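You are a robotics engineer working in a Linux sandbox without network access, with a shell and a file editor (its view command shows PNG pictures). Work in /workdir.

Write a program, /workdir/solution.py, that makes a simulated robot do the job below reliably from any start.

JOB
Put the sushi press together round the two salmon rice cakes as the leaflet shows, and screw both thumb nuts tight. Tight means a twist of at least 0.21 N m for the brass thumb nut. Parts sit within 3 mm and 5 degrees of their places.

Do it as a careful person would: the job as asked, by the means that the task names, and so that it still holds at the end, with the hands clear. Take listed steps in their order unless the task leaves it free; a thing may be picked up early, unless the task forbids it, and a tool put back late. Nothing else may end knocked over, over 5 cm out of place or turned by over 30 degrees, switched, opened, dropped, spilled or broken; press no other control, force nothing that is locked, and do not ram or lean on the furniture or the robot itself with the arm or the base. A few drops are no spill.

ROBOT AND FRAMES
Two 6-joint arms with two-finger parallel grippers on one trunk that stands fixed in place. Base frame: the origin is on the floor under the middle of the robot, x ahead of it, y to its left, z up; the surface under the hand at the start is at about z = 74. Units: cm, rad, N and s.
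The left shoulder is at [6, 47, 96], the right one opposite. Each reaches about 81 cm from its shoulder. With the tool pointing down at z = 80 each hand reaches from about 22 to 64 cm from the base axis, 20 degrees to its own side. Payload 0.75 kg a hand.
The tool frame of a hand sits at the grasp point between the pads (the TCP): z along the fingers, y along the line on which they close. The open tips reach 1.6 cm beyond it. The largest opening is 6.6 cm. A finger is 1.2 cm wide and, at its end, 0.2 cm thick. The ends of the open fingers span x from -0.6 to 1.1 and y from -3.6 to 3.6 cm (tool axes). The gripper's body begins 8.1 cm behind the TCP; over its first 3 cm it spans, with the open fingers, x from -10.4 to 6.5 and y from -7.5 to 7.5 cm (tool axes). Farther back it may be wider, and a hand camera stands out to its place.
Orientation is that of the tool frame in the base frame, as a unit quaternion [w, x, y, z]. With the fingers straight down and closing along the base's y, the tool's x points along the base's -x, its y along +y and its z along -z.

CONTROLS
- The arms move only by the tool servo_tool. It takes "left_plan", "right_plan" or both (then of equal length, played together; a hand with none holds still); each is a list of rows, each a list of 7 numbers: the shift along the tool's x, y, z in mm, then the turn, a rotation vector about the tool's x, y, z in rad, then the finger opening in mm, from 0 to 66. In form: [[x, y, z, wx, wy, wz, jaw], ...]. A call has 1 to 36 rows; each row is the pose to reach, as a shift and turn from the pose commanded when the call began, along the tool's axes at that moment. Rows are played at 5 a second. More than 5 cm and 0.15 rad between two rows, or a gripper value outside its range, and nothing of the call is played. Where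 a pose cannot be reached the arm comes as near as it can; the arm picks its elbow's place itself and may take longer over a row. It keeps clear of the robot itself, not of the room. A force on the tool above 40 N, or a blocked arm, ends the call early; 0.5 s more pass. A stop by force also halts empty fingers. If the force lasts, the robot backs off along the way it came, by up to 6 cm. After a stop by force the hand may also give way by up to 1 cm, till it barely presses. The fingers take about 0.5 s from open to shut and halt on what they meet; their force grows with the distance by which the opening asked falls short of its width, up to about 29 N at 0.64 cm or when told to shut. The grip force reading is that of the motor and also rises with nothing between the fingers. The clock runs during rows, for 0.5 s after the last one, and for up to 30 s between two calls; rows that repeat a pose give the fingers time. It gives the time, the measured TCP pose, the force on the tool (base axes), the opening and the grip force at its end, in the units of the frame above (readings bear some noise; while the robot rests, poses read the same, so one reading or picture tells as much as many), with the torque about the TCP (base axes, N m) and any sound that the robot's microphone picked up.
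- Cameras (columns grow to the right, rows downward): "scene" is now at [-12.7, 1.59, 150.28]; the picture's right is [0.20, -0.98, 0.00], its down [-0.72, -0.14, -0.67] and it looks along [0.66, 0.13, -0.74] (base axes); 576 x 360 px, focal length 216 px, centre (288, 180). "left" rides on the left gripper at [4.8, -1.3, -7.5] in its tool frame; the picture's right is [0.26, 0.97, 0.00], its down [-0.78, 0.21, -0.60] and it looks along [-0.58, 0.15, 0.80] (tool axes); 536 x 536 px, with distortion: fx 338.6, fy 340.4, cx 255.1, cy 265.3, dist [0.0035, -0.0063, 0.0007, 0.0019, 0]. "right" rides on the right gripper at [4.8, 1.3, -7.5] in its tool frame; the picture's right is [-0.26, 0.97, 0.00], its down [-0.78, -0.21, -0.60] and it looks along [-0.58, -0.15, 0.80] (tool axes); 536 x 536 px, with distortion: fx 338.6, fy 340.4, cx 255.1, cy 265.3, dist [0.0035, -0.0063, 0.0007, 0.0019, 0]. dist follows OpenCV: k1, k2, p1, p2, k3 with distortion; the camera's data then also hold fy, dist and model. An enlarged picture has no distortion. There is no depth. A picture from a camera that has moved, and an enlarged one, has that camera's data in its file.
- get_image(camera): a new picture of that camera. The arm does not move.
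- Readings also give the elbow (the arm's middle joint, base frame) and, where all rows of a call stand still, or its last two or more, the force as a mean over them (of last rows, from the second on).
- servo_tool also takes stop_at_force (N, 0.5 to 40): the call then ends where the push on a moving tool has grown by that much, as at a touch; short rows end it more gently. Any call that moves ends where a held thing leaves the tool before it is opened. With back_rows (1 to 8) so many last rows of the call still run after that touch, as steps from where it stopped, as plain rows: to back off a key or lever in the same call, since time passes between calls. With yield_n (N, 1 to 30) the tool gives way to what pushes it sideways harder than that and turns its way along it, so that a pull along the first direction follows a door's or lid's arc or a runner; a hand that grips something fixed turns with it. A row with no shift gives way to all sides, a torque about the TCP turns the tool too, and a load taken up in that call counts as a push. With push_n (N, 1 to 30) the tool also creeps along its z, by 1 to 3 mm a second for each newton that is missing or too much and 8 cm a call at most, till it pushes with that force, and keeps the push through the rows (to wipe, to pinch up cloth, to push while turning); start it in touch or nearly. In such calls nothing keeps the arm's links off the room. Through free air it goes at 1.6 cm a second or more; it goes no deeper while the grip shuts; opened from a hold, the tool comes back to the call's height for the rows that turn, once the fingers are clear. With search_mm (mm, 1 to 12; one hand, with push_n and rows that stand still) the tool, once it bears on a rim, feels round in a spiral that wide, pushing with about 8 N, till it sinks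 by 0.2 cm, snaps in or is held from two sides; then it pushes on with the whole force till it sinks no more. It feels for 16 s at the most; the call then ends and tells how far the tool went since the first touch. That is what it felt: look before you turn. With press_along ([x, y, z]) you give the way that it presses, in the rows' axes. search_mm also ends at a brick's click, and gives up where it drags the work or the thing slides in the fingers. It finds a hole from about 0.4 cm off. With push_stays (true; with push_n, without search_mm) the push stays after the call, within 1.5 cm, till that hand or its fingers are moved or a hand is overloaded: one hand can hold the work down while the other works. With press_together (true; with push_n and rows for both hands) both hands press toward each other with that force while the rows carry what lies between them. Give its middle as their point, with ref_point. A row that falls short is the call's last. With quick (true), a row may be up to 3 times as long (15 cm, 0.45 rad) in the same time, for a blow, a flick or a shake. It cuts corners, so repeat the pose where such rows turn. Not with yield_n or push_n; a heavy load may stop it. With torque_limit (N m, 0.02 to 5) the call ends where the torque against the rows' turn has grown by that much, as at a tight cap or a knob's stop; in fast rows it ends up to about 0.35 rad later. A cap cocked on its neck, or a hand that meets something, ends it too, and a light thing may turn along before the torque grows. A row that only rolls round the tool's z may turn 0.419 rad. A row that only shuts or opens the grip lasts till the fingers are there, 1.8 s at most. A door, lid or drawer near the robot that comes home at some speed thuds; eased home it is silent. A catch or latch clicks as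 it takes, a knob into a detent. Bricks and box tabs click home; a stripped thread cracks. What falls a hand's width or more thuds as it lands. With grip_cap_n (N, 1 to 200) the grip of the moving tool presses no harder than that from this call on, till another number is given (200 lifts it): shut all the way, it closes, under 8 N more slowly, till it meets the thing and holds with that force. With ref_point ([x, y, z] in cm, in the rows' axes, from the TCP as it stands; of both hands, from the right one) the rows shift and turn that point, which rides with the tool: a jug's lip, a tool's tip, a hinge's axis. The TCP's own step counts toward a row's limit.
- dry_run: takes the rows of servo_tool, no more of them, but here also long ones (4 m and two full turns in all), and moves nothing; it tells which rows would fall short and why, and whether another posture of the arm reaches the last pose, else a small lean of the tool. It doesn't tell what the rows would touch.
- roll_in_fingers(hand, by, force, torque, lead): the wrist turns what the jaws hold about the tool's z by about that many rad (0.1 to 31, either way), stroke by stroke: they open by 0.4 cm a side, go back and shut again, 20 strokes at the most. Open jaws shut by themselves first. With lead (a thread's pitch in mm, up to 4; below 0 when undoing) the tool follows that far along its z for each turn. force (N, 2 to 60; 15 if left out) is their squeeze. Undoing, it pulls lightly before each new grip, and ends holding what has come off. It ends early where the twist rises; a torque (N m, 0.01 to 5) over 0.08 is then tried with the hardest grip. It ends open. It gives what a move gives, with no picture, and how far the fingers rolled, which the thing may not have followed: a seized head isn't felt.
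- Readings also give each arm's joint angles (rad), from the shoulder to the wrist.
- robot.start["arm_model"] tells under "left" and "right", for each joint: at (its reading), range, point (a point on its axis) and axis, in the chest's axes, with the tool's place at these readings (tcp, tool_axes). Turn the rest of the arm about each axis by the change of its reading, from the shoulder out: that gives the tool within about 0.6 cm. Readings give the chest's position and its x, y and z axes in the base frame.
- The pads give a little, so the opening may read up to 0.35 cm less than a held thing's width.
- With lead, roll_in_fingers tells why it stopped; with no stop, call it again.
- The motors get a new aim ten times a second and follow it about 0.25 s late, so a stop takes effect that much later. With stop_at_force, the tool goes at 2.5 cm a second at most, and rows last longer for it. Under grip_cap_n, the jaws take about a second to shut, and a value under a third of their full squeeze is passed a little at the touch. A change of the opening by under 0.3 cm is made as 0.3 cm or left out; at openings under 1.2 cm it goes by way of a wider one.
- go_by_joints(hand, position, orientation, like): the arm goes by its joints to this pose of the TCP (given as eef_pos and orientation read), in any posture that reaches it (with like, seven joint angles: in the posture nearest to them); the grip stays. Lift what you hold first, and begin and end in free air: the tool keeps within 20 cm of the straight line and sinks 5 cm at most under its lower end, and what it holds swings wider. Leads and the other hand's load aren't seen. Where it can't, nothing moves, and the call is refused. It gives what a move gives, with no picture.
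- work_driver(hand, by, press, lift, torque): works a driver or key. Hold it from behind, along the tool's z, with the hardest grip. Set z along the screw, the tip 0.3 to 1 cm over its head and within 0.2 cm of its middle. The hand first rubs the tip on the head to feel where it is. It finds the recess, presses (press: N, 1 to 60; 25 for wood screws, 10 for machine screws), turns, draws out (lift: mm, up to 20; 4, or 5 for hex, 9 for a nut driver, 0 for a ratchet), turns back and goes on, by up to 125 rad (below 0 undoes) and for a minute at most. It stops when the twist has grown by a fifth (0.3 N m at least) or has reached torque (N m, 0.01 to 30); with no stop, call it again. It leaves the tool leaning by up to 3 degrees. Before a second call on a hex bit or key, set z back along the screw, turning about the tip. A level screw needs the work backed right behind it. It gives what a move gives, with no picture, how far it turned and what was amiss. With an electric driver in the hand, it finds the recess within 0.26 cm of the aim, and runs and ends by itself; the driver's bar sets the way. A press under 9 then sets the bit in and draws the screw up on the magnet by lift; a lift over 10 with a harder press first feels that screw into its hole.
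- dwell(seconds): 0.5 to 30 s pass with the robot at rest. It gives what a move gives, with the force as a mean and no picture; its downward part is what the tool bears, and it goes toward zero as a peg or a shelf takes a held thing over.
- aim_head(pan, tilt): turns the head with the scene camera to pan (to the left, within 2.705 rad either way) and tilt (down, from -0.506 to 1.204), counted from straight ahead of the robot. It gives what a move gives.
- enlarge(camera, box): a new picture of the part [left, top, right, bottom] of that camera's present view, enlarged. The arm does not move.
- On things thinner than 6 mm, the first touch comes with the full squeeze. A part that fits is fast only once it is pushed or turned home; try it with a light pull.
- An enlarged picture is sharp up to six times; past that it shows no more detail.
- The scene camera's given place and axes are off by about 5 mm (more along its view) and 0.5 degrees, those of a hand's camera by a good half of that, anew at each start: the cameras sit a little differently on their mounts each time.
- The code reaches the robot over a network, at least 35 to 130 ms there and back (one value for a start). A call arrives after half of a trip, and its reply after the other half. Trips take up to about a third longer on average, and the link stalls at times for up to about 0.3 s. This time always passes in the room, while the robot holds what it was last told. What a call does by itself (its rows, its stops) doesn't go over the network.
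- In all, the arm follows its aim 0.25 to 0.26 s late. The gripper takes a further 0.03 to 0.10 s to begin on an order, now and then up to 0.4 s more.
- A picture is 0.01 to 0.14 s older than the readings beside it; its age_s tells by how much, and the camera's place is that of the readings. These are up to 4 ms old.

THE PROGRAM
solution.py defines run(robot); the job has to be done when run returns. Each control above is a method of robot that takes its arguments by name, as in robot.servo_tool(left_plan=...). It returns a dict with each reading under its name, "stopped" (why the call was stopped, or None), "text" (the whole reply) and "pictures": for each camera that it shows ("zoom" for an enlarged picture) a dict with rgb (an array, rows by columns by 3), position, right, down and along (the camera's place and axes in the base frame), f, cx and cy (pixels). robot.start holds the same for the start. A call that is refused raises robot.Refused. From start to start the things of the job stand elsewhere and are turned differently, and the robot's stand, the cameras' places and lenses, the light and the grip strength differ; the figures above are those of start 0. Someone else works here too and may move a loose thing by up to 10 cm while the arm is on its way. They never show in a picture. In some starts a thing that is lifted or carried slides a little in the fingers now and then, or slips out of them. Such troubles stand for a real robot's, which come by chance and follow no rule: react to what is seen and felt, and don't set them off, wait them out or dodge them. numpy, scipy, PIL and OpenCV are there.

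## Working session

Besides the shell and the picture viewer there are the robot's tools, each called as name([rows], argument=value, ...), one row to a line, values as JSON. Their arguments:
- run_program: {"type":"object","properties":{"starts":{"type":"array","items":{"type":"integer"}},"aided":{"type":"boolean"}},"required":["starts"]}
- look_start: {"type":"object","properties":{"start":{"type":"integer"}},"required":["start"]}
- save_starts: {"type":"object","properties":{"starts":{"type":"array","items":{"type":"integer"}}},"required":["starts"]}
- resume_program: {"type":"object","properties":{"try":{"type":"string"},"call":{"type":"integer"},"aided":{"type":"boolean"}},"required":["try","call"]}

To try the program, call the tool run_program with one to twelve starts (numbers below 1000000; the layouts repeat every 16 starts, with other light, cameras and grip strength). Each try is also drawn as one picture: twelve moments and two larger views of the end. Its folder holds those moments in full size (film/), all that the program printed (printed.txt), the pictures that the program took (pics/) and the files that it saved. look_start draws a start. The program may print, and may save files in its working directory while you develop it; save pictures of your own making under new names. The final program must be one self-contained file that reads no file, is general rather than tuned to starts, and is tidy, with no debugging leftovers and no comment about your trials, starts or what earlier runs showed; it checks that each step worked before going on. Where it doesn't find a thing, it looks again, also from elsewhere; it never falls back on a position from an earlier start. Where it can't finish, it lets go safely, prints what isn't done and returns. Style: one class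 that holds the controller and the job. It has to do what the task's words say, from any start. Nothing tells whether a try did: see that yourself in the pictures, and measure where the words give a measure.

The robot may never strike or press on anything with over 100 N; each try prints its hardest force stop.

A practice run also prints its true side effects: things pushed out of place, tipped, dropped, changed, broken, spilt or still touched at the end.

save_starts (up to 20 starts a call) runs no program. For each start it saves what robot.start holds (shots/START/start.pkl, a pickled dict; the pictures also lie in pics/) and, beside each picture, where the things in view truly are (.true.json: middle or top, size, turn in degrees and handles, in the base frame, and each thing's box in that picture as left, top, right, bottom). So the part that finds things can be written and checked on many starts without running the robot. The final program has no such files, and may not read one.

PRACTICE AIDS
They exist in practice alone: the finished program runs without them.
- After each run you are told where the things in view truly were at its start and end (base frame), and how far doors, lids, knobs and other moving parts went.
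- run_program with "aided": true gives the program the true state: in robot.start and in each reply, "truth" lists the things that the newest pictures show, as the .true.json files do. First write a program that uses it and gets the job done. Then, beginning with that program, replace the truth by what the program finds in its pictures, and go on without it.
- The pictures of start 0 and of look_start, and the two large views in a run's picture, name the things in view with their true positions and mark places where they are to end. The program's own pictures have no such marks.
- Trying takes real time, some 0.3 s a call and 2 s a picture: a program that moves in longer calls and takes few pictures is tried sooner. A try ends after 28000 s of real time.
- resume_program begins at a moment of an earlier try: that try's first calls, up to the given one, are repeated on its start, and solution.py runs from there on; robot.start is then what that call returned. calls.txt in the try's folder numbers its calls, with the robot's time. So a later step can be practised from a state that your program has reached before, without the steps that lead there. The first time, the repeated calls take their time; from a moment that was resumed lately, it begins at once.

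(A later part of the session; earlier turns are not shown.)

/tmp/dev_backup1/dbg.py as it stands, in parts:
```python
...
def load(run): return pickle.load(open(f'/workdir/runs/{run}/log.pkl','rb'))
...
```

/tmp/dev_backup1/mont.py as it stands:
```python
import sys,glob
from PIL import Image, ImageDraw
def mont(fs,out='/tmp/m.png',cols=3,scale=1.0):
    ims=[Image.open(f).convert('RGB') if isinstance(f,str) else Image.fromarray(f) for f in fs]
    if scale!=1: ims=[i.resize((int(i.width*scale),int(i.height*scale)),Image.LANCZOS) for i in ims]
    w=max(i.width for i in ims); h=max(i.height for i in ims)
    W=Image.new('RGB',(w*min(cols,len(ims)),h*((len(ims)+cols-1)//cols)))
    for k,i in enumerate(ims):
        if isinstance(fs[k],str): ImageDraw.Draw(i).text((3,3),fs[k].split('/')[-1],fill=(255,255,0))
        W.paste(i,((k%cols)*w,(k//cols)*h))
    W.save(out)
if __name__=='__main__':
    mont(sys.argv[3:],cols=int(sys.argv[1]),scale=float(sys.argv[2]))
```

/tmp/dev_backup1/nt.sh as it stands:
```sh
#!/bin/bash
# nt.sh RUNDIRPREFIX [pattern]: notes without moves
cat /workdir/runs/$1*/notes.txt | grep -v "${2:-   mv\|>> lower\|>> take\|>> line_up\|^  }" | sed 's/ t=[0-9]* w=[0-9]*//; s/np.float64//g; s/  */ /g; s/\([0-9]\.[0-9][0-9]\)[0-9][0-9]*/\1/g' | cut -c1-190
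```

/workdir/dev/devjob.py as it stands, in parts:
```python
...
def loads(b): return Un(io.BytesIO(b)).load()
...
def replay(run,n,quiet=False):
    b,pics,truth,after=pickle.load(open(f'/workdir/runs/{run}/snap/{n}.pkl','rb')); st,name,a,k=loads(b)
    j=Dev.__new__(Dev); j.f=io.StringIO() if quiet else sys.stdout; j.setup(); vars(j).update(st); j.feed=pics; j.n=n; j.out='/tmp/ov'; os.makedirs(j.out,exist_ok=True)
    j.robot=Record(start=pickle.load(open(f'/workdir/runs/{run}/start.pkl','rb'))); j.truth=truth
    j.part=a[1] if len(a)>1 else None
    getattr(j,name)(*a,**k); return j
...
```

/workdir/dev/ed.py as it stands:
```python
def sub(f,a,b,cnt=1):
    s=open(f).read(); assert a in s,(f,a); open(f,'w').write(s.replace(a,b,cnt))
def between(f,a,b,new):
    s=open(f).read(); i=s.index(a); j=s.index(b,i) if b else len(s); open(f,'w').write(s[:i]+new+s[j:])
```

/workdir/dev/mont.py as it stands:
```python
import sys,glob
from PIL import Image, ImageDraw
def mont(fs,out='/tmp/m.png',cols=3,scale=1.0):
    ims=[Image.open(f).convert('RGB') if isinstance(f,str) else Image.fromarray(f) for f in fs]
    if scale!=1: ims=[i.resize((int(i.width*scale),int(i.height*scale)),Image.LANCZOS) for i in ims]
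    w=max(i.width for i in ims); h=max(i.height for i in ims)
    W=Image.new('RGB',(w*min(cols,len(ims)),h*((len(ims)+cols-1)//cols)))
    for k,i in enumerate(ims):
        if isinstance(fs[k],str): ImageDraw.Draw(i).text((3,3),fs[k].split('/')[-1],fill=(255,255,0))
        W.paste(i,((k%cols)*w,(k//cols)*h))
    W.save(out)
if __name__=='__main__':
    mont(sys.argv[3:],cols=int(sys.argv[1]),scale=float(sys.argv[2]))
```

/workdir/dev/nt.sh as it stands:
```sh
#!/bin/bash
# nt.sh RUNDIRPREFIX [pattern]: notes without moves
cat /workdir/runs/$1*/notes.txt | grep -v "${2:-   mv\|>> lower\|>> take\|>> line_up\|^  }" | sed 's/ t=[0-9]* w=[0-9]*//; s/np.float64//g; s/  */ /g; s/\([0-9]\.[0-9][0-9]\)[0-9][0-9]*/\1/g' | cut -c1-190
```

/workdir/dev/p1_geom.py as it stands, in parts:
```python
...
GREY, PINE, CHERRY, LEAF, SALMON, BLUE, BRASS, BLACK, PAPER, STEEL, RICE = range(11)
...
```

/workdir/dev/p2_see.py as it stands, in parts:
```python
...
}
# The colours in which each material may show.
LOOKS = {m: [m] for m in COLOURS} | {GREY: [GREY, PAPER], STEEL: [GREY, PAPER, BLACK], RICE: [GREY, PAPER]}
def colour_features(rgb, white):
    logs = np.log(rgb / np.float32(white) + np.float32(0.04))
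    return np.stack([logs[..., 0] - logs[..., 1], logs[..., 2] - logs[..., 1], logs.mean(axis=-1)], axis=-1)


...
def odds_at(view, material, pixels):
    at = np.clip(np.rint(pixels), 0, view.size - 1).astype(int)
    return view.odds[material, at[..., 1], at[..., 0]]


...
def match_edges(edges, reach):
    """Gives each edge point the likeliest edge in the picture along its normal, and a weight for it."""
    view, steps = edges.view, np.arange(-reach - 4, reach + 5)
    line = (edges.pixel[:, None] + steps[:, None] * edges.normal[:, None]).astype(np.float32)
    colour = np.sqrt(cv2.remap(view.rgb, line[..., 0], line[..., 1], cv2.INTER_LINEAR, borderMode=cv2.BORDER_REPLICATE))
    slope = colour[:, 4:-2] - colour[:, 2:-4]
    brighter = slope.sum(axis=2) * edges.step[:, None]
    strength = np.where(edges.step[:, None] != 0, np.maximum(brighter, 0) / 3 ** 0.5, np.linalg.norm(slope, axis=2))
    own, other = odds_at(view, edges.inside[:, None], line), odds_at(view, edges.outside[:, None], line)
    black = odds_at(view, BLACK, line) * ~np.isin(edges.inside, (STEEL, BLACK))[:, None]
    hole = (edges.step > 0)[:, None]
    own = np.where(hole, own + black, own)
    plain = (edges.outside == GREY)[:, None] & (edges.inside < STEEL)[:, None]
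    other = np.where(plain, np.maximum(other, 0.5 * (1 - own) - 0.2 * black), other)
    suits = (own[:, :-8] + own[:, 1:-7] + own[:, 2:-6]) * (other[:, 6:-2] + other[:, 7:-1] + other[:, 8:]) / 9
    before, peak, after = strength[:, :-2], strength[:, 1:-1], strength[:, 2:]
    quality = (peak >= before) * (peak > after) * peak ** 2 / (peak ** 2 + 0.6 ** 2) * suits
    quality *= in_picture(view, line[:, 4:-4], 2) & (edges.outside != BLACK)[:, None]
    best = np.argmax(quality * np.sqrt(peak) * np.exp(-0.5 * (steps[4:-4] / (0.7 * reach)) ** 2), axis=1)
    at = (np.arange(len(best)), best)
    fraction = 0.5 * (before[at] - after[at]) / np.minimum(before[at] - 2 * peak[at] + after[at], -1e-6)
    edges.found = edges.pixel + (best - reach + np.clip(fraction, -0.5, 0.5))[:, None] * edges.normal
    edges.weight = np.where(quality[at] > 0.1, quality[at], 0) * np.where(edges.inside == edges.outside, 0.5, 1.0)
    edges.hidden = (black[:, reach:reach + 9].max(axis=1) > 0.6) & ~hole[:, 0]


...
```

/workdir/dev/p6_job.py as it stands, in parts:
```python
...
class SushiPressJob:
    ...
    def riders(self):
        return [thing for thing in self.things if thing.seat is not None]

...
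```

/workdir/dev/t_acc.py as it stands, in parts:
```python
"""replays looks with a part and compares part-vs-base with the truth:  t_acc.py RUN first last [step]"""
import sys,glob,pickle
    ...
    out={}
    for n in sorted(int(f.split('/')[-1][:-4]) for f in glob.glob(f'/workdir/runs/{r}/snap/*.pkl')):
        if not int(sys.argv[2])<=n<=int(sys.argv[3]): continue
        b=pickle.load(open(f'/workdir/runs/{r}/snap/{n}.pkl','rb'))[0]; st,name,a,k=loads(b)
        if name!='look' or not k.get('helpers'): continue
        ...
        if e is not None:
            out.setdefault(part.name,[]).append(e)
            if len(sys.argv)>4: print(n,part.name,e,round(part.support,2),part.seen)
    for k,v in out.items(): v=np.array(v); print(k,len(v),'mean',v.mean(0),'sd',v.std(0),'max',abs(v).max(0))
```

```bash
cd /workdir/dev; python3 - <<'EOF'
import pickle,numpy as np
np.set_printoptions(linewidth=250,precision=2,suppress=True,threshold=100000)
S=[s for s in pickle.load(open('../runs/025_start1/steps.pkl','rb')) if s[1]=='left']
L=np.array([s[7] for s in S])*1000
for j in (0,3,4,5):
    print(j,np.array([L[i:i+30,j].mean() for i in range(0,len(L),30)]).round(0),np.array([L[i:i+30,j].std() for i in range(0,len(L),30)]).round(0))
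for s in S[60:90]: print(s[0],s[2],s[3],(s[7]*1000).round(0),s[4][:3].round(1),s[5][:3].round(2),s[8].round(2))
EOF
```

```text
0 [-2. -1. -1. -2.  0. -2. -2. -2. -0.  1.  0. -0.  1.  0.  1.  1.] [3. 3. 2. 3. 3. 3. 3. 2. 4. 3. 3. 3. 3. 2. 3. 3.]
3 [ 0. -1.  0.  2.  2.  1.  2. -1.  1. -1. -0.  1.  1.  1. -0. -2.] [4. 3. 3. 2. 3. 3. 3. 3. 4. 3. 3. 2. 3. 3. 3. 6.]
4 [ 0.  4.  2.  3.  3.  1.  3.  1.  3. -0.  4.  1.  3.  3.  1.  4.] [5. 4. 4. 5. 6. 4. 4. 5. 4. 4. 6. 4. 7. 5. 4. 5.]
5 [ 0. -1. -2. -2. -2. -2. -2. -2. -1.  2. -0.  0. -0. -0.  1.  1.] [5. 4. 4. 4. 4. 4. 4. 4. 6. 5. 4. 3. 5. 4. 3. 7.]
144 1 True [ 1.  8. -0.  2.  6. -0.] [ 0.1 -0.1 -0.3] [ 0.    0.01 -0.08] [ 1.2  -1.    1.1   0.08  0.12 -0.01]
145 1 True [-2.  6.  3.  4.  1.  1.] [-0.  -0.  -0.1] [ 0.03  0.03 -0.04] [-0.2  -0.9   3.4   0.2   0.13  0.07]
150 2 False [-1. 39.  1. -1. -1.  2.] [-0.  -0.   0.4] [-0.09  0.13 -0.36] [ 3.5  -3.9  -2.1  -0.11  0.   -0.01]
151 2 False [-1. 40. 11. -4.  2.  4.] [ 0.1 -0.1  1. ] [-0.05  0.14 -0.3 ] [-0.2  -0.2  -3.4  -0.07 -0.11  0.01]
152 3 False [-2. 38. 14. -4. -2.  4.] [ 0.1 -0.1  1.3] [-0.04  0.15 -0.28] [-0.1   0.2  -3.3  -0.09 -0.11 -0.01]
153 4 False [-3. 39. 10. -3.  0. -2.] [ 0.  -0.2  2.3] [ 0.05  0.04 -0.17] [ 2.   -2.7  -2.3  -0.01 -0.04  0.  ]
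158 31 False [ -4.  15.  -1.   1.   3. -11.] [-10.8  45.7  19.6] [-0.07  0.16  0.15] [ 2.2   1.3   1.9   0.02  0.14 -0.01]
178 23 False [-7. -3.  4. -5. 11. -1.] [  4.2 -28.7  -5.6] [-0.24  0.05  0.01] [ 1.    0.3   2.8  -0.04  0.05 -0.14]
213 23 False [ 4. 15. 17.  0. -9. -6.] [-3.7 28.5  5.7] [-0.   -0.02 -0.1 ] [ 1.3  -0.7  -3.    0.02 -0.14  0.  ]
233 24 False [-1.  2.  1. -6.  6.  0.] [  2.6 -22.4  -5.9] [-0.15 -0.03 -0.07] [ 0.8   0.6   2.3  -0.03  0.03 -0.11]
269 24 False [ 0.  1. 18.  1. -6. -3.] [-2.3 22.2  6. ] [-0.07  0.04 -0.18] [-2.1  -0.2  -2.1  -0.01 -0.06  0.02]
278 21 False [-3. 11. -4.  0.  8. -4.] [ 30.1 -10.8 -14.7] [-0.03  0.01 -0.06] [ 1.4   0.2   1.8  -0.01  0.14  0.  ]
280 4 False [-4.  8. 15.  3.  2. -9.] [ 1.3 -0.6 -5.2] [-0.11  0.01 -0.16] [-5.4   0.8   0.7   0.04  0.09  0.01]
283 5 False [-3.  5.  3. -0.  1. -6.] [-0.1 -0.  -3.4] [0.   0.   0.08] [ 1.1  -0.7   0.6  -0.01  0.13  0.04]
284 1 True [-2.  9. 11. -1.  2. -6.] [-0.  -0.  -0.3] [-0.11  0.01 -0.22] [-5.9   0.4   1.1  -0.05 -0.09  0.03]
287 3 False [-3. 43.  5. -1.  7. -0.] [0.  0.  1.5] [-0.12  0.01 -0.36] [ 2.3   0.2  -3.3  -0.01 -0.01  0.  ]
288 33 False [-3. 35.  5.  3. -1. -9.] [-23.5 -34.5   7.9] [-0.11  0.05 -0.23] [ 4.4  -5.   -0.9   0.11  0.1   0.  ]
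293 2 True [-2.  8. -3.  4.  7. -3.] [ 0.2 -0.1 -1.2] [-0.08 -0.03  0.04] [-0.4   0.    1.9   0.05  0.09  0.02]
294 1 True [ 1. 22. -6.  2. 11.  2.] [ 0.1  0.  -0. ] [ 0.01 -0.    0.03] [ 1.   -2.9   1.2   0.1   0.05  0.02]
298 1 True [-0.  6.  5. -0. -3.  3.] [-0.1 -0.  -0.3] [-0.01  0.04 -0.24] [-1.    0.7   1.1  -0.02 -0.02 -0.02]
299 1 True [-1.  9. 10.  1.  1.  3.] [ 0.  -0.  -0.3] [-0.03  0.05 -0.09] [-2.5   4.9  -0.4  -0.07 -0.08 -0.02]
300 1 True [-2.  6. -0.  3.  3.  2.] [ 0.  -0.  -0.3] [-0.02 -0.    0.06] [ 0.4  -1.8   1.2   0.13  0.07 -0.01]
301 1 True [-2.  7.  0.  3.  1. -1.] [ 0.   0.  -0.2] [ 0.02 -0.   -0.06] [-0.1  -0.2   2.    0.09  0.07 -0.01]
305 1 True [-1.  6.  2. -1. -1. -3.] [-0.  -0.  -0.3] [ 0.    0.01 -0.01] [ 0.4  -0.4   1.7   0.08  0.09 -0.01]
306 1 True [ 0.  7.  6.  0.  1. -2.] [-0.  -0.  -0.3] [-0.1   0.11 -0.16] [-0.4   0.2   0.9   0.13  0.06  0.02]
307 1 True [ 1.  6.  6.  1.  5. -0.] [ 0.1 -0.1 -0.3] [-0.05  0.02  0.04] [-0.6   1.4   1.8   0.12  0.05 -0.03]
308 1 True [ 1.  5.  3.  3. -0. -0.] [ 0.1 -0.  -0.3] [ 0.   -0.03  0.01] [ 0.5  -0.5   1.4   0.09  0.05  0.01]
309 1 True [ 0.  4.  8.  3. -1.  0.] [-0.   0.  -0.3] [-0.02  0.02 -0.03] [0.1  1.6  1.1  0.11 0.06 0.  ]
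310 1 True [ 1.  6.  7.  2.  4. -1.] [ 0.  -0.  -0.3] [-0.03  0.04 -0.09] [-1.9   1.4   1.9   0.1   0.08  0.  ]
311 1 True [ 1.  5.  1.  0.  2. -2.] [ 0.  -0.  -0.3] [ 0.04 -0.04  0.05] [ 0.4  -0.6   1.2   0.09  0.1   0.01]
```

```bash
cd /workdir/dev; ./nt.sh 025_start2 | awk -F'[][]' '$2>=640 && $2<=775' | cut -c1-200; python3 mont.py 1 1 ../runs/025_start2/ov/0769_look.jpg ../runs/025_start2/ov/0801_look.jpg
```

```text
[653] scan 15 ca0.00 ca0.00 lo0.00 []
[653] way nut ('left', (0.20), 0.0)
[653] >> fit_part nut
[655] look l hand [ 0.01 0.01 -0.01] [0. 0.2 0.1] nu0.7
[657] look l hand [ 0.02 -0.02 -0.07] [ 0. -0. -0.] nu0.7
[658] look l hand [ 0. -0.01 -0.03] [ 0. -0. -0.] part [-0.02 0. 0. ] [-0. -0. -0.] 0.65 40 nu0.7
[663] grip left 2.88
[664] grip left 2.88
[670] look l hand [ 0.08 -0.05 0.11] [ 0.6 0.2 -0.2] part [0. 0.01 0.07] [0.1 0.8 0.1] 0.89 45 obs [0.06 0.03 0.1 ] [ 0.2 -0.7 -0.3] 
[674] look l hand [ 0.01 -0.04 -0.01] [0. 0.1 0.1] part [-0. -0. -0.01] [-0. -0. -0.] 0.88 43 obs [-0.01 -0.01 0.05] [-0.1 -0.1 0.1] 
[682] look l hand [0.01 0.02 0. ] [0. 0.1 0. ] part [ 0.01 -0.01 -0. ] [-0. -0. 0.] 0.8 45 obs [0.01 0.01 0.03] [-0. -0. 0.] 
[682] sink 0.25 left -0.11 off 0.12 [0.6 0. ]
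[687] look l hand [ 0.01 -0.02 0.01] [-0. 0. -0.] part [-0. 0. 0.01] [-0.1 -0. 0. ] 0.86 44 obs [-0.01 -0.01 0.01] [-0. -0. 0.1] 
[695] look l hand [-0.01 -0. 0.01] [0. 0. 0.] part [ 0. -0. -0.01] [-0.1 -0.1 0. ] 0.8 46 obs [0.01 0.02 0.02] [-0. 0. -0.] 
[695] sink 0.25 left 0.00 off 0.04 [0.6 0. ]
[700] look l hand [0.03 0.02 0.01] [ 0. -0. 0.] part [-0. 0. 0.01] [-0. -0. 0.] 0.93 45 obs [-0.01 0.01 0.01] [ 0. -0. 0.] 
[708] look l hand [-0.03 -0.02 -0.01] [-0. 0. -0.] part [ 0.01 -0.02 -0.02] [ 0.1 0.1 -0. ] 0.8 46 obs [0.01 0.02 0.01] [-0. -0. -0.] 
[708] sink 0.25 left -0.10 off 0.13 [0.6 0. ]
[713] look l hand [ 0.01 -0.01 0.01] [0. 0. 0.1] part [-0.02 0.01 -0.03] [ 0.1 0.1 -0. ] 0.91 43 obs [ 0.02 -0.01 -0.01] [-0. -0.1 -0. ] ba0.4 ba0.2 bl0.1 lo0.2 sh0.5 sh0.4
[723] look l hand [ 0.16 -0. -0.08] [-0.1 -0.2 0.3] part [-0.04 0.02 -0.06] [-0. -0. -0.] 0.77 43 obs [0.03 0.01 0.01] [-0. -0.2 -0.1] ba0.3 bl0.7 lo0.5 sh0.6 sh0.5
[733] look l hand [ 0.2 0.03 -0.03] [-0. -0.2 -0.1] part [-0.01 0. -0. ] [ 0.1 0. -0. ] 0.61 44 obs [ 0.01 0. -0. ] [-0. -0. -0.] ba0.3 ba0.5 bl0.3 lo0.3 sh0.3 nu0.6
[742] look l hand [ 0.12 0.01 -0.03] [ 0. -0.1 -0.1] part [-0.01 0. -0.01] [ 0.1 0. -0. ] 0.5 42 obs [ 0. -0. -0.] [-0. -0. -0.] ba0.2 ba0.5 bl0.3 lo0.4 sh0.3 nu0.5
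[748] look l hand [-0.35 -0.01 0.03] [-0.2 0.3 -0.2] part [ 0.09 -0.04 -0.12] [ 0.5 0. -0. ] 0.79 43 obs [-0.02 0.01 -0.01] [-0.1 0.1 0.1] 
[748] sink 0.25 left -0.18 off 0.30 [0.6 0. ]
[759] look l hand [0.23 0.02 0. ] [-0. -0.3 -0.1] part [-0.04 0.02 -0.01] [ 0.1 0.1 -0. ] 0.58 43 obs [ 0. 0. -0.01] [-0.1 -0. -0. ] ba0.4 ba0.5 bl0.3 lo0.4 sh0.5 nu0.6
[769] look l hand [ 0.12 0.01 -0.03] [ 0. -0.2 -0.1] part [-0.02 0.01 -0. ] [ 0.1 0. -0. ] 0.59 41 obs [ 0. -0. -0.01] [-0. -0. -0.] ba0.3 ba0.5 bl0.2 lo0.4 sh0.7 sh0.3 nu0.6
[774] look l hand [-0.31 0.04 -0.02] [-0.1 0.3 -0.1] part [ 0.03 -0.02 -0.05] [ 0.4 0.3 -0. ] 0.75 44 obs [-0.01 0.01 0.01] [ 0. -0.1 -0. ] ba0.6
[774] sink 0.25 left -0.10 off 0.21 [0.6 0.01]
```

View /tmp/m.png

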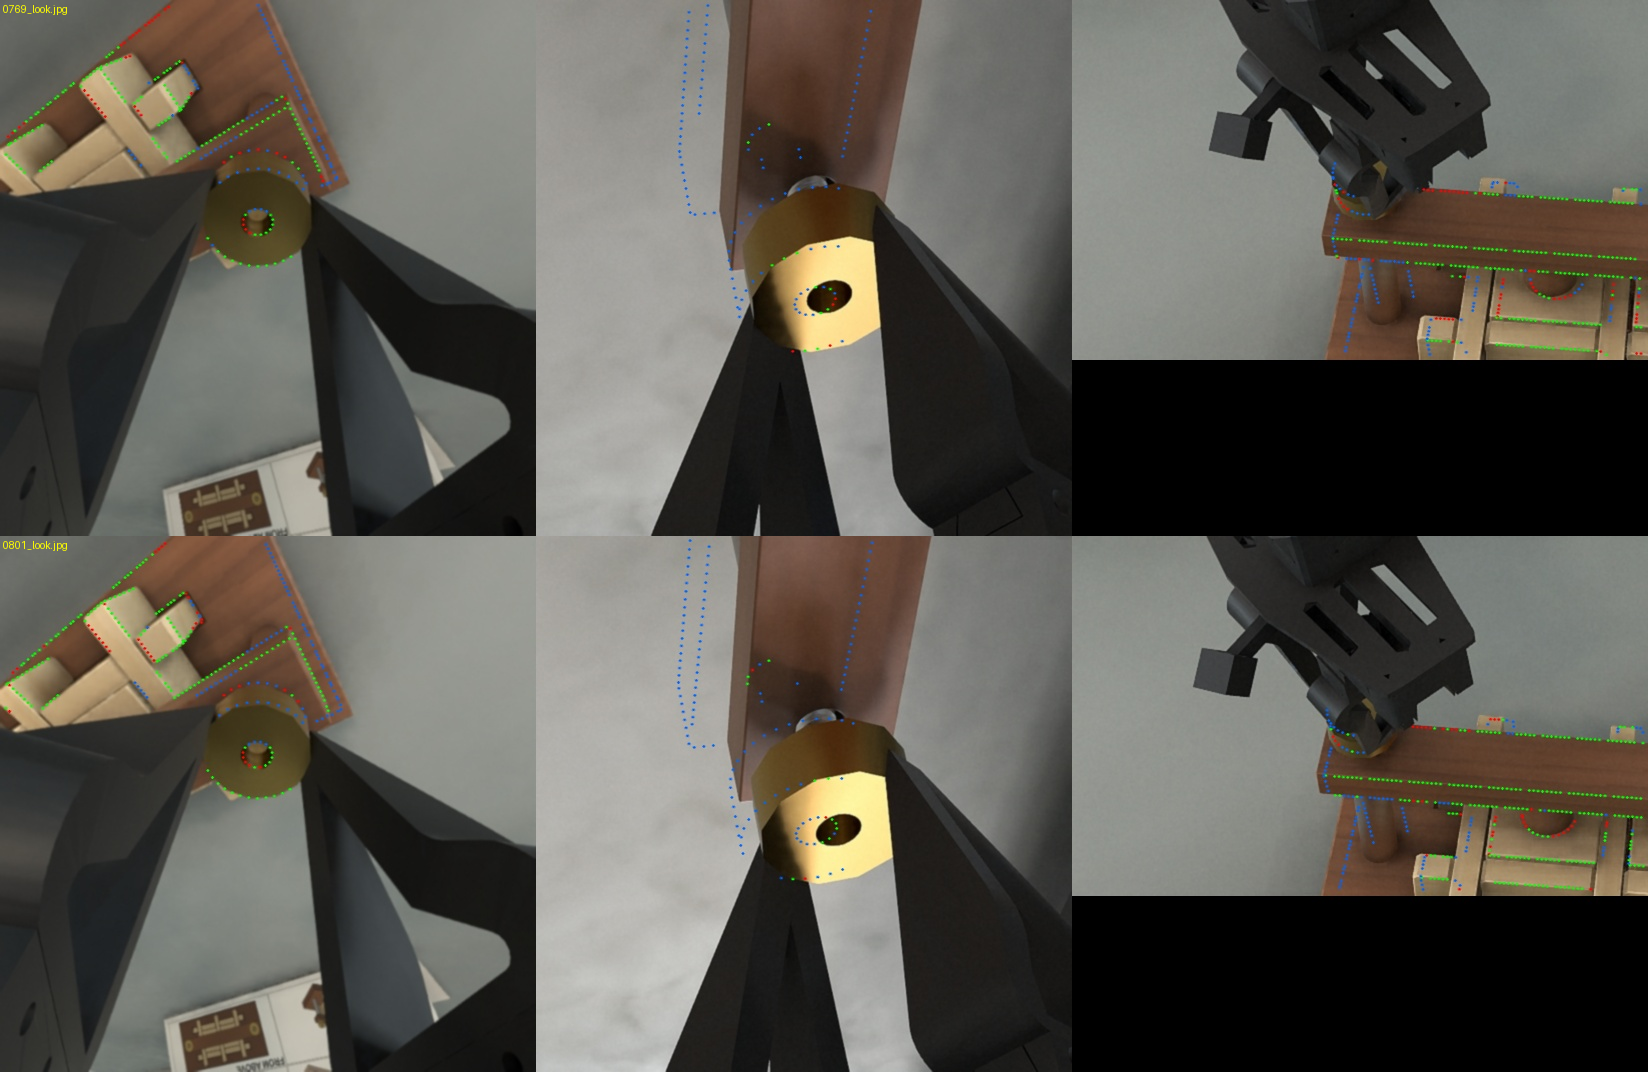

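```bash
cd /workdir/dev; ./nt.sh 025_start4 | awk -F'[][]' '$2>=355 && $2<=390' | cut -c1-200; cp ../runs/025_start4/ov/0386_look.jpg /tmp/a.jpg
```

```text
[360] look l hand [ 0.05 0.08 -0.1 ] [-0.1 0. -0. ] part [0.03 0.01 0.11] [-0.5 -0. -0.3] 0.92 248 obs [ 0.05 -0.07 0.04] [-0.1 0.1 0.1] ca0.7 ca0.5
[366] look l hand [0. 0.04 0.01] [0. 0. 0.] part [-0.01 -0. 0.01] [-0. 0. -0.] 0.93 212 obs [ 0.04 -0.01 -0.02] [ 0. 0. -0.1] ca0.7 ca0.2 lo0.6
[373] look l hand [ 0.03 -0.01 0. ] [-0. -0. 0.] part [-0.01 0. -0.01] [ 0. -0.1 0. ] 0.89 170 obs [ 0.01 -0. 0. ] [-0. 0.1 0. ] ca0.6 ca0.1 lo0.5
[373] sink 3.74 left -0.06 off 0.14 [0.11 0. ]
[377] look l hand [-0.01 -0.01 0.02] [-0. 0. -0.] part [ 0.03 -0.01 0.04] [ 0. 0.1 -0.1] 0.92 213 obs [ 0.01 -0.01 -0.03] [-0. 0. 0.] ca0.7 ca0.2 lo0.6
[386] look l hand [-0.02 0.01 -0.02] [0. 0. 0.] part [-0.01 0.01 -0.05] [0.1 0.1 0. ] 0.88 177 obs [0.02 0.03 0.02] [ 0. -0. 0.] ca0.7 ca0.1 lo0.5
[386] sink 3.74 left 0.05 off 0.06 [0.13 0.01]
```

View /tmp/a.jpg

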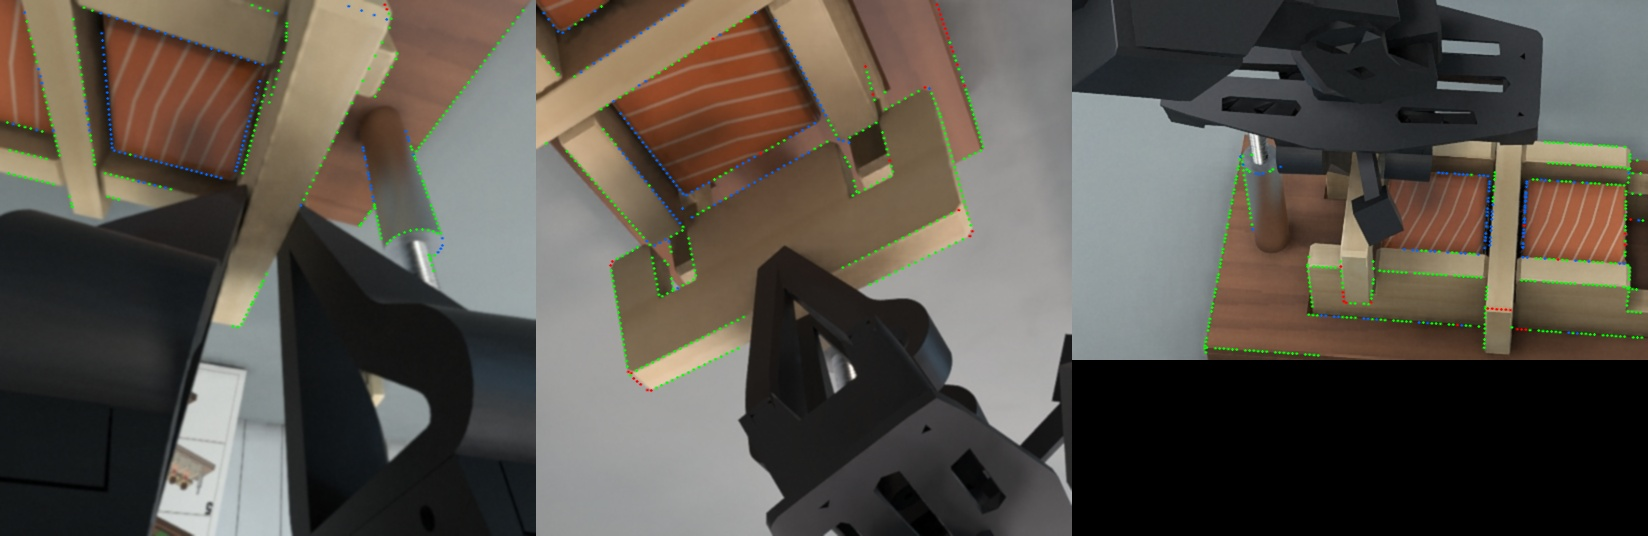

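```bash
cd /workdir/dev; python3 - <<'EOF'
from ed import *
sub('t_acc.py',"            out.setdefault(part.name,[]).append(e)","            out.setdefault(part.name,[]).append(np.r_[e,part.support])\n            for t in j.riders():\n                if t.seen>25: sup.setdefault(t.name,[]).append(t.support)")
sub('t_acc.py',"    out={}\n","    out={}; sup={}\n")
sub('t_acc.py',"'max',abs(v).max(0))","'max',abs(v).max(0)[:5],'minsup',v[:,5].min().round(2))\n    print({k:np.percentile(v,[0,10,50]).round(2).tolist() for k,v in sup.items()})")
EOF
export OMP_NUM_THREADS=1; (python3 t_acc.py 025_start4 0 800 > /tmp/a4 &  python3 t_acc.py 025_start1 0 700 > /tmp/a1; wait); cat /tmp/a4 /tmp/a1
python3 - <<'EOF'
from ed import *
sub('p2_see.py','''    plain = (edges.outside == GREY)[:, None] & (edges.inside < STEEL)[:, None]
    other = np.where(plain, np.maximum(other, 0.5 * (1 - own) - 0.2 * black), other)''','''    plain = ((edges.outside != edges.inside) & (edges.inside < STEEL))[:, None]
    other = np.where(plain, np.maximum(other, 0.5 * (1 - own) - 0.2 * black), other)''')
EOF
(python3 t_acc.py 025_start4 0 800 > /tmp/a4 &  python3 t_acc.py 025_start1 0 700 > /tmp/a1; wait); cat /tmp/a4 /tmp/a1
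```

```text
long board 8 mean [ 0.01 -0.01 -0.05 -0.16  0.28  0.97] sd [0.02 0.03 0.02 0.27 0.2  0.01] max [0.05 0.06 0.08 0.83 0.64] minsup 0.95
cake 10 mean [ 0.03 -0.02 -0.11 -0.3  -0.02  0.79] sd [0.02 0.04 0.04 0.3  0.55 0.25] max [0.09 0.07 0.17 0.88 0.83] minsup 0.11
short board 30 mean [ 0.03 -0.01 -0.04 -0.33  0.13  0.91] sd [0.04 0.05 0.04 0.29 0.29 0.05] max [0.11 0.16 0.11 0.87 0.6 ] minsup 0.79
block 8 mean [ 0.03  0.04 -0.04 -0.5   0.08  0.83] sd [0.03 0.04 0.05 0.44 0.79 0.17] max [0.08 0.08 0.09 0.99 1.5 ] minsup 0.55
bar 5 mean [ 0.07  0.02 -0.05 -0.83  0.3   0.98] sd [0.04 0.02 0.03 0.37 0.09 0.02] max [0.12 0.06 0.1  1.12 0.37] minsup 0.96
{'long board': [0.47, 0.6, 0.95], 'cake': [0.05, 0.13, 0.46], 'short board': [0.73, 0.78, 0.91], 'block': [0.95, 0.97, 1.0]}
long board 8 mean [ 0.06 -0.03 -0.03  0.17  0.03  0.98] sd [0.03 0.01 0.04 0.24 0.29 0.01] max [0.11 0.05 0.09 0.6  0.5 ] minsup 0.96
cake 10 mean [ 0.06 -0.02 -0.09  0.58 -0.24  0.72] sd [0.02 0.03 0.03 0.38 0.46 0.21] max [0.11 0.05 0.14 1.11 0.89] minsup 0.24
short board 15 mean [ 0.03 -0.01 -0.02  0.37 -0.06  0.89] sd [0.06 0.04 0.04 0.26 0.49 0.07] max [0.12 0.07 0.07 0.81 0.85] minsup 0.74
block 8 mean [-0.    0.05 -0.04  0.28 -0.13  0.89] sd [0.02 0.02 0.02 0.21 0.56 0.11] max [0.03 0.07 0.08 0.76 0.82] minsup 0.66
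bar 5 mean [ 0.02  0.04 -0.01 -0.05  0.21  0.99] sd [0.04 0.04 0.03 0.14 0.07 0.01] max [0.05 0.08 0.06 0.23 0.28] minsup 0.97
nut 10 mean [ 0.06  0.    0.03  0.   -0.04  0.87] sd [0.05 0.03 0.04 0.   0.5  0.04] max [0.16 0.04 0.09 0.   0.85] minsup 0.83
{'long board': [0.6, 0.7, 0.95], 'cake': [0.02, 0.11, 0.56], 'short board': [0.68, 0.78, 0.96], 'block': [0.98, 0.98, 1.0], 'bar': [0.96, 0.96, 0.97]}
long board 8 mean [ 0.01 -0.01 -0.05 -0.16  0.27  0.98] sd [0.02 0.03 0.02 0.27 0.2  0.01] max [0.05 0.06 0.08 0.84 0.65] minsup 0.97
cake 10 mean [ 0.03 -0.02 -0.11 -0.3  -0.02  0.83] sd [0.02 0.03 0.04 0.31 0.54 0.23] max [0.09 0.07 0.17 0.89 0.82] minsup 0.18
short board 30 mean [ 0.03 -0.01 -0.04 -0.33  0.13  0.95] sd [0.04 0.05 0.04 0.29 0.29 0.04] max [0.11 0.16 0.11 0.88 0.64] minsup 0.86
block 8 mean [ 0.03  0.04 -0.04 -0.52  0.07  0.97] sd [0.03 0.04 0.05 0.45 0.81 0.04] max [0.08 0.08 0.1  1.01 1.52] minsup 0.87
bar 5 mean [ 0.07  0.02 -0.05 -0.83  0.3   0.99] sd [0.04 0.02 0.03 0.37 0.09 0.01] max [0.12 0.05 0.1  1.12 0.37] minsup 0.97
{'long board': [0.84, 0.95, 0.99], 'cake': [0.1, 0.19, 0.72], 'short board': [0.9, 0.95, 0.99], 'block': [0.95, 0.97, 1.0]}
long board 8 mean [ 0.06 -0.03 -0.03  0.17  0.03  0.99] sd [0.03 0.01 0.04 0.25 0.28 0.  ] max [0.11 0.04 0.08 0.61 0.48] minsup 0.98
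cake 10 mean [ 0.05 -0.03 -0.07  0.6  -0.11  0.87] sd [0.05 0.04 0.04 0.37 0.6  0.13] max [0.11 0.1  0.14 1.18 1.04] minsup 0.52
short board 15 mean [ 0.02 -0.01 -0.02  0.38 -0.06  0.96] sd [0.06 0.04 0.03 0.28 0.48 0.03] max [0.11 0.07 0.07 0.83 0.85] minsup 0.88
block 8 mean [-0.    0.05 -0.04  0.26 -0.13  0.99] sd [0.02 0.01 0.02 0.2  0.55 0.01] max [0.03 0.07 0.08 0.69 0.83] minsup 0.96
bar 5 mean [ 0.02  0.04 -0.01 -0.05  0.2   0.99] sd [0.04 0.04 0.03 0.14 0.07 0.01] max [0.05 0.08 0.06 0.23 0.28] minsup 0.98
nut 10 mean [ 0.06  0.    0.03  0.   -0.04  0.9 ] sd [0.04 0.03 0.04 0.   0.51 0.03] max [0.16 0.04 0.1  0.   0.87] minsup 0.84
{'long board': [0.8, 0.93, 0.98], 'cake': [0.27, 0.39, 0.82], 'short board': [0.9, 0.96, 1.0], 'block': [0.98, 0.98, 1.0], 'bar': [0.97, 0.97, 0.98]}
```

```bash
cd /workdir/dev; cat > t_col.py <<'EOF'
import sys,glob,pickle
from devjob import *
F={}
for r in ('025_start1','025_start2','025_start4','024_start0'):
    ns=sorted(int(f.split('/')[-1][:-4]) for f in glob.glob(f'/workdir/runs/{r}/snap/*.pkl'))
    for n in [n for n in ns if 150<n<700][::3]:
        b=pickle.load(open(f'/workdir/runs/{r}/snap/{n}.pkl','rb'))[0]; st,name,a,k=loads(b)
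        if name!='look' or not k.get('helpers'): continue
        j=replay(r,n,True); views,ms,fr=j.last_fit
        whites=[j.arms[[x.name for x in j.arms].index(a[0].name)].white, j.other([x for x in j.arms if x.name==a[0].name][0]).white, j.head.white]
        for e in ms:
            w=whites[[v is e.view for v in views].index(True)]
            p=np.clip(np.rint(e.pixel-4*e.normal),0,e.view.size-1).astype(int)
            f=colour_features(e.view.rgb[p[:,1],p[:,0]],w); o=odds_at(e.view,e.inside,p)
            for m in (SALMON,PINE,BRASS,CHERRY):
                u=(e.inside==m)&e.outline&~e.hidden; F.setdefault(m,[]).append(np.c_[f[u],o[u]])
for m,v in F.items():
    v=np.concatenate(v); print('material',m,len(v))
    for lo,hi in((-3,-1.2),(-1.2,-.9),(-.9,-.6),(-.6,-.3),(-.3,0),(0,1)):
        u=v[(v[:,2]>lo)&(v[:,2]<=hi)]
        if len(u)>10: print('  ',lo,hi,len(u),'med',np.median(u,0),'p10',np.percentile(u,10,axis=0)[:2],'p90',np.percentile(u,90,axis=0)[:2],'ok',(u[:,3]>.4).mean().round(2))
EOF
OMP_NUM_THREADS=1 python3 t_col.py
```

```text
material 4 7444
   -3 -1.2 171 med [ 0.5  -0.41 -1.28  0.  ] p10 [ 0.41 -0.49] p90 [ 0.57 -0.32] ok 0.01
   -1.2 -0.9 642 med [ 0.54 -0.44 -1.03  0.01] p10 [ 0.42 -0.51] p90 [ 0.62 -0.28] ok 0.02
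   -0.9 -0.6 1090 med [ 0.59 -0.4  -0.74  0.22] p10 [ 0.35 -0.51] p90 [ 0.64 -0.24] ok 0.38
   -0.6 -0.3 1657 med [ 0.59 -0.37 -0.44  0.84] p10 [ 0.39 -0.46] p90 [ 0.63 -0.24] ok 0.73
   -0.3 0 2348 med [ 0.58 -0.38 -0.17  0.99] p10 [ 0.41 -0.47] p90 [ 0.63 -0.23] ok 0.89
   0 1 1536 med [ 0.47 -0.3   0.1   0.94] p10 [ 0.32 -0.46] p90 [ 0.6  -0.18] ok 0.99
material 1 28391
   -1.2 -0.9 154 med [ 0.23 -0.3  -0.98  0.83] p10 [ 0.18 -0.35] p90 [ 0.27 -0.23] ok 0.91
   -0.9 -0.6 1370 med [ 0.19 -0.26 -0.69  0.94] p10 [ 0.13 -0.32] p90 [ 0.25 -0.2 ] ok 0.94
   -0.6 -0.3 4449 med [ 0.17 -0.24 -0.43  0.98] p10 [ 0.13 -0.29] p90 [ 0.23 -0.19] ok 0.97
   -0.3 0 6217 med [ 0.16 -0.23 -0.13  0.99] p10 [ 0.13 -0.27] p90 [ 0.22 -0.19] ok 0.99
   0 1 16194 med [ 0.15 -0.2   0.23  0.99] p10 [ 0.12 -0.24] p90 [ 0.18 -0.17] ok 1.0
material 6 182
   -1.2 -0.9 27 med [ 0.17 -0.54 -1.05  1.  ] p10 [ 0.14 -0.61] p90 [ 0.19 -0.48] ok 1.0
   -0.9 -0.6 70 med [ 0.17 -0.51 -0.69  1.  ] p10 [ 0.15 -0.55] p90 [ 0.31 -0.42] ok 0.86
   -0.6 -0.3 53 med [ 0.15 -0.36 -0.53  0.88] p10 [ 0.13 -0.5 ] p90 [ 0.22 -0.25] ok 0.74
   -0.3 0 27 med [ 0.17 -0.4  -0.09  0.99] p10 [ 0.15 -0.41] p90 [ 0.18 -0.34] ok 1.0
material 2 14368
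   -3 -1.2 29 med [ 0.4  -0.38 -1.32  1.  ] p10 [ 0.37 -0.43] p90 [ 0.42 -0.3 ] ok 1.0
   -1.2 -0.9 791 med [ 0.34 -0.26 -0.96  1.  ] p10 [ 0.31 -0.32] p90 [ 0.37 -0.22] ok 1.0
   -0.9 -0.6 3895 med [ 0.36 -0.26 -0.77  1.  ] p10 [ 0.32 -0.3 ] p90 [ 0.39 -0.2 ] ok 1.0
   -0.6 -0.3 5784 med [ 0.36 -0.22 -0.43  1.  ] p10 [ 0.28 -0.26] p90 [ 0.39 -0.14] ok 0.98
   -0.3 0 3782 med [ 0.36 -0.23 -0.23  0.95] p10 [ 0.26 -0.28] p90 [ 0.42 -0.12] ok 0.95
   0 1 87 med [ 0.08 -0.01  0.05  0.  ] p10 [ 0.02 -0.15] p90 [0.27 0.04] ok 0.03
```

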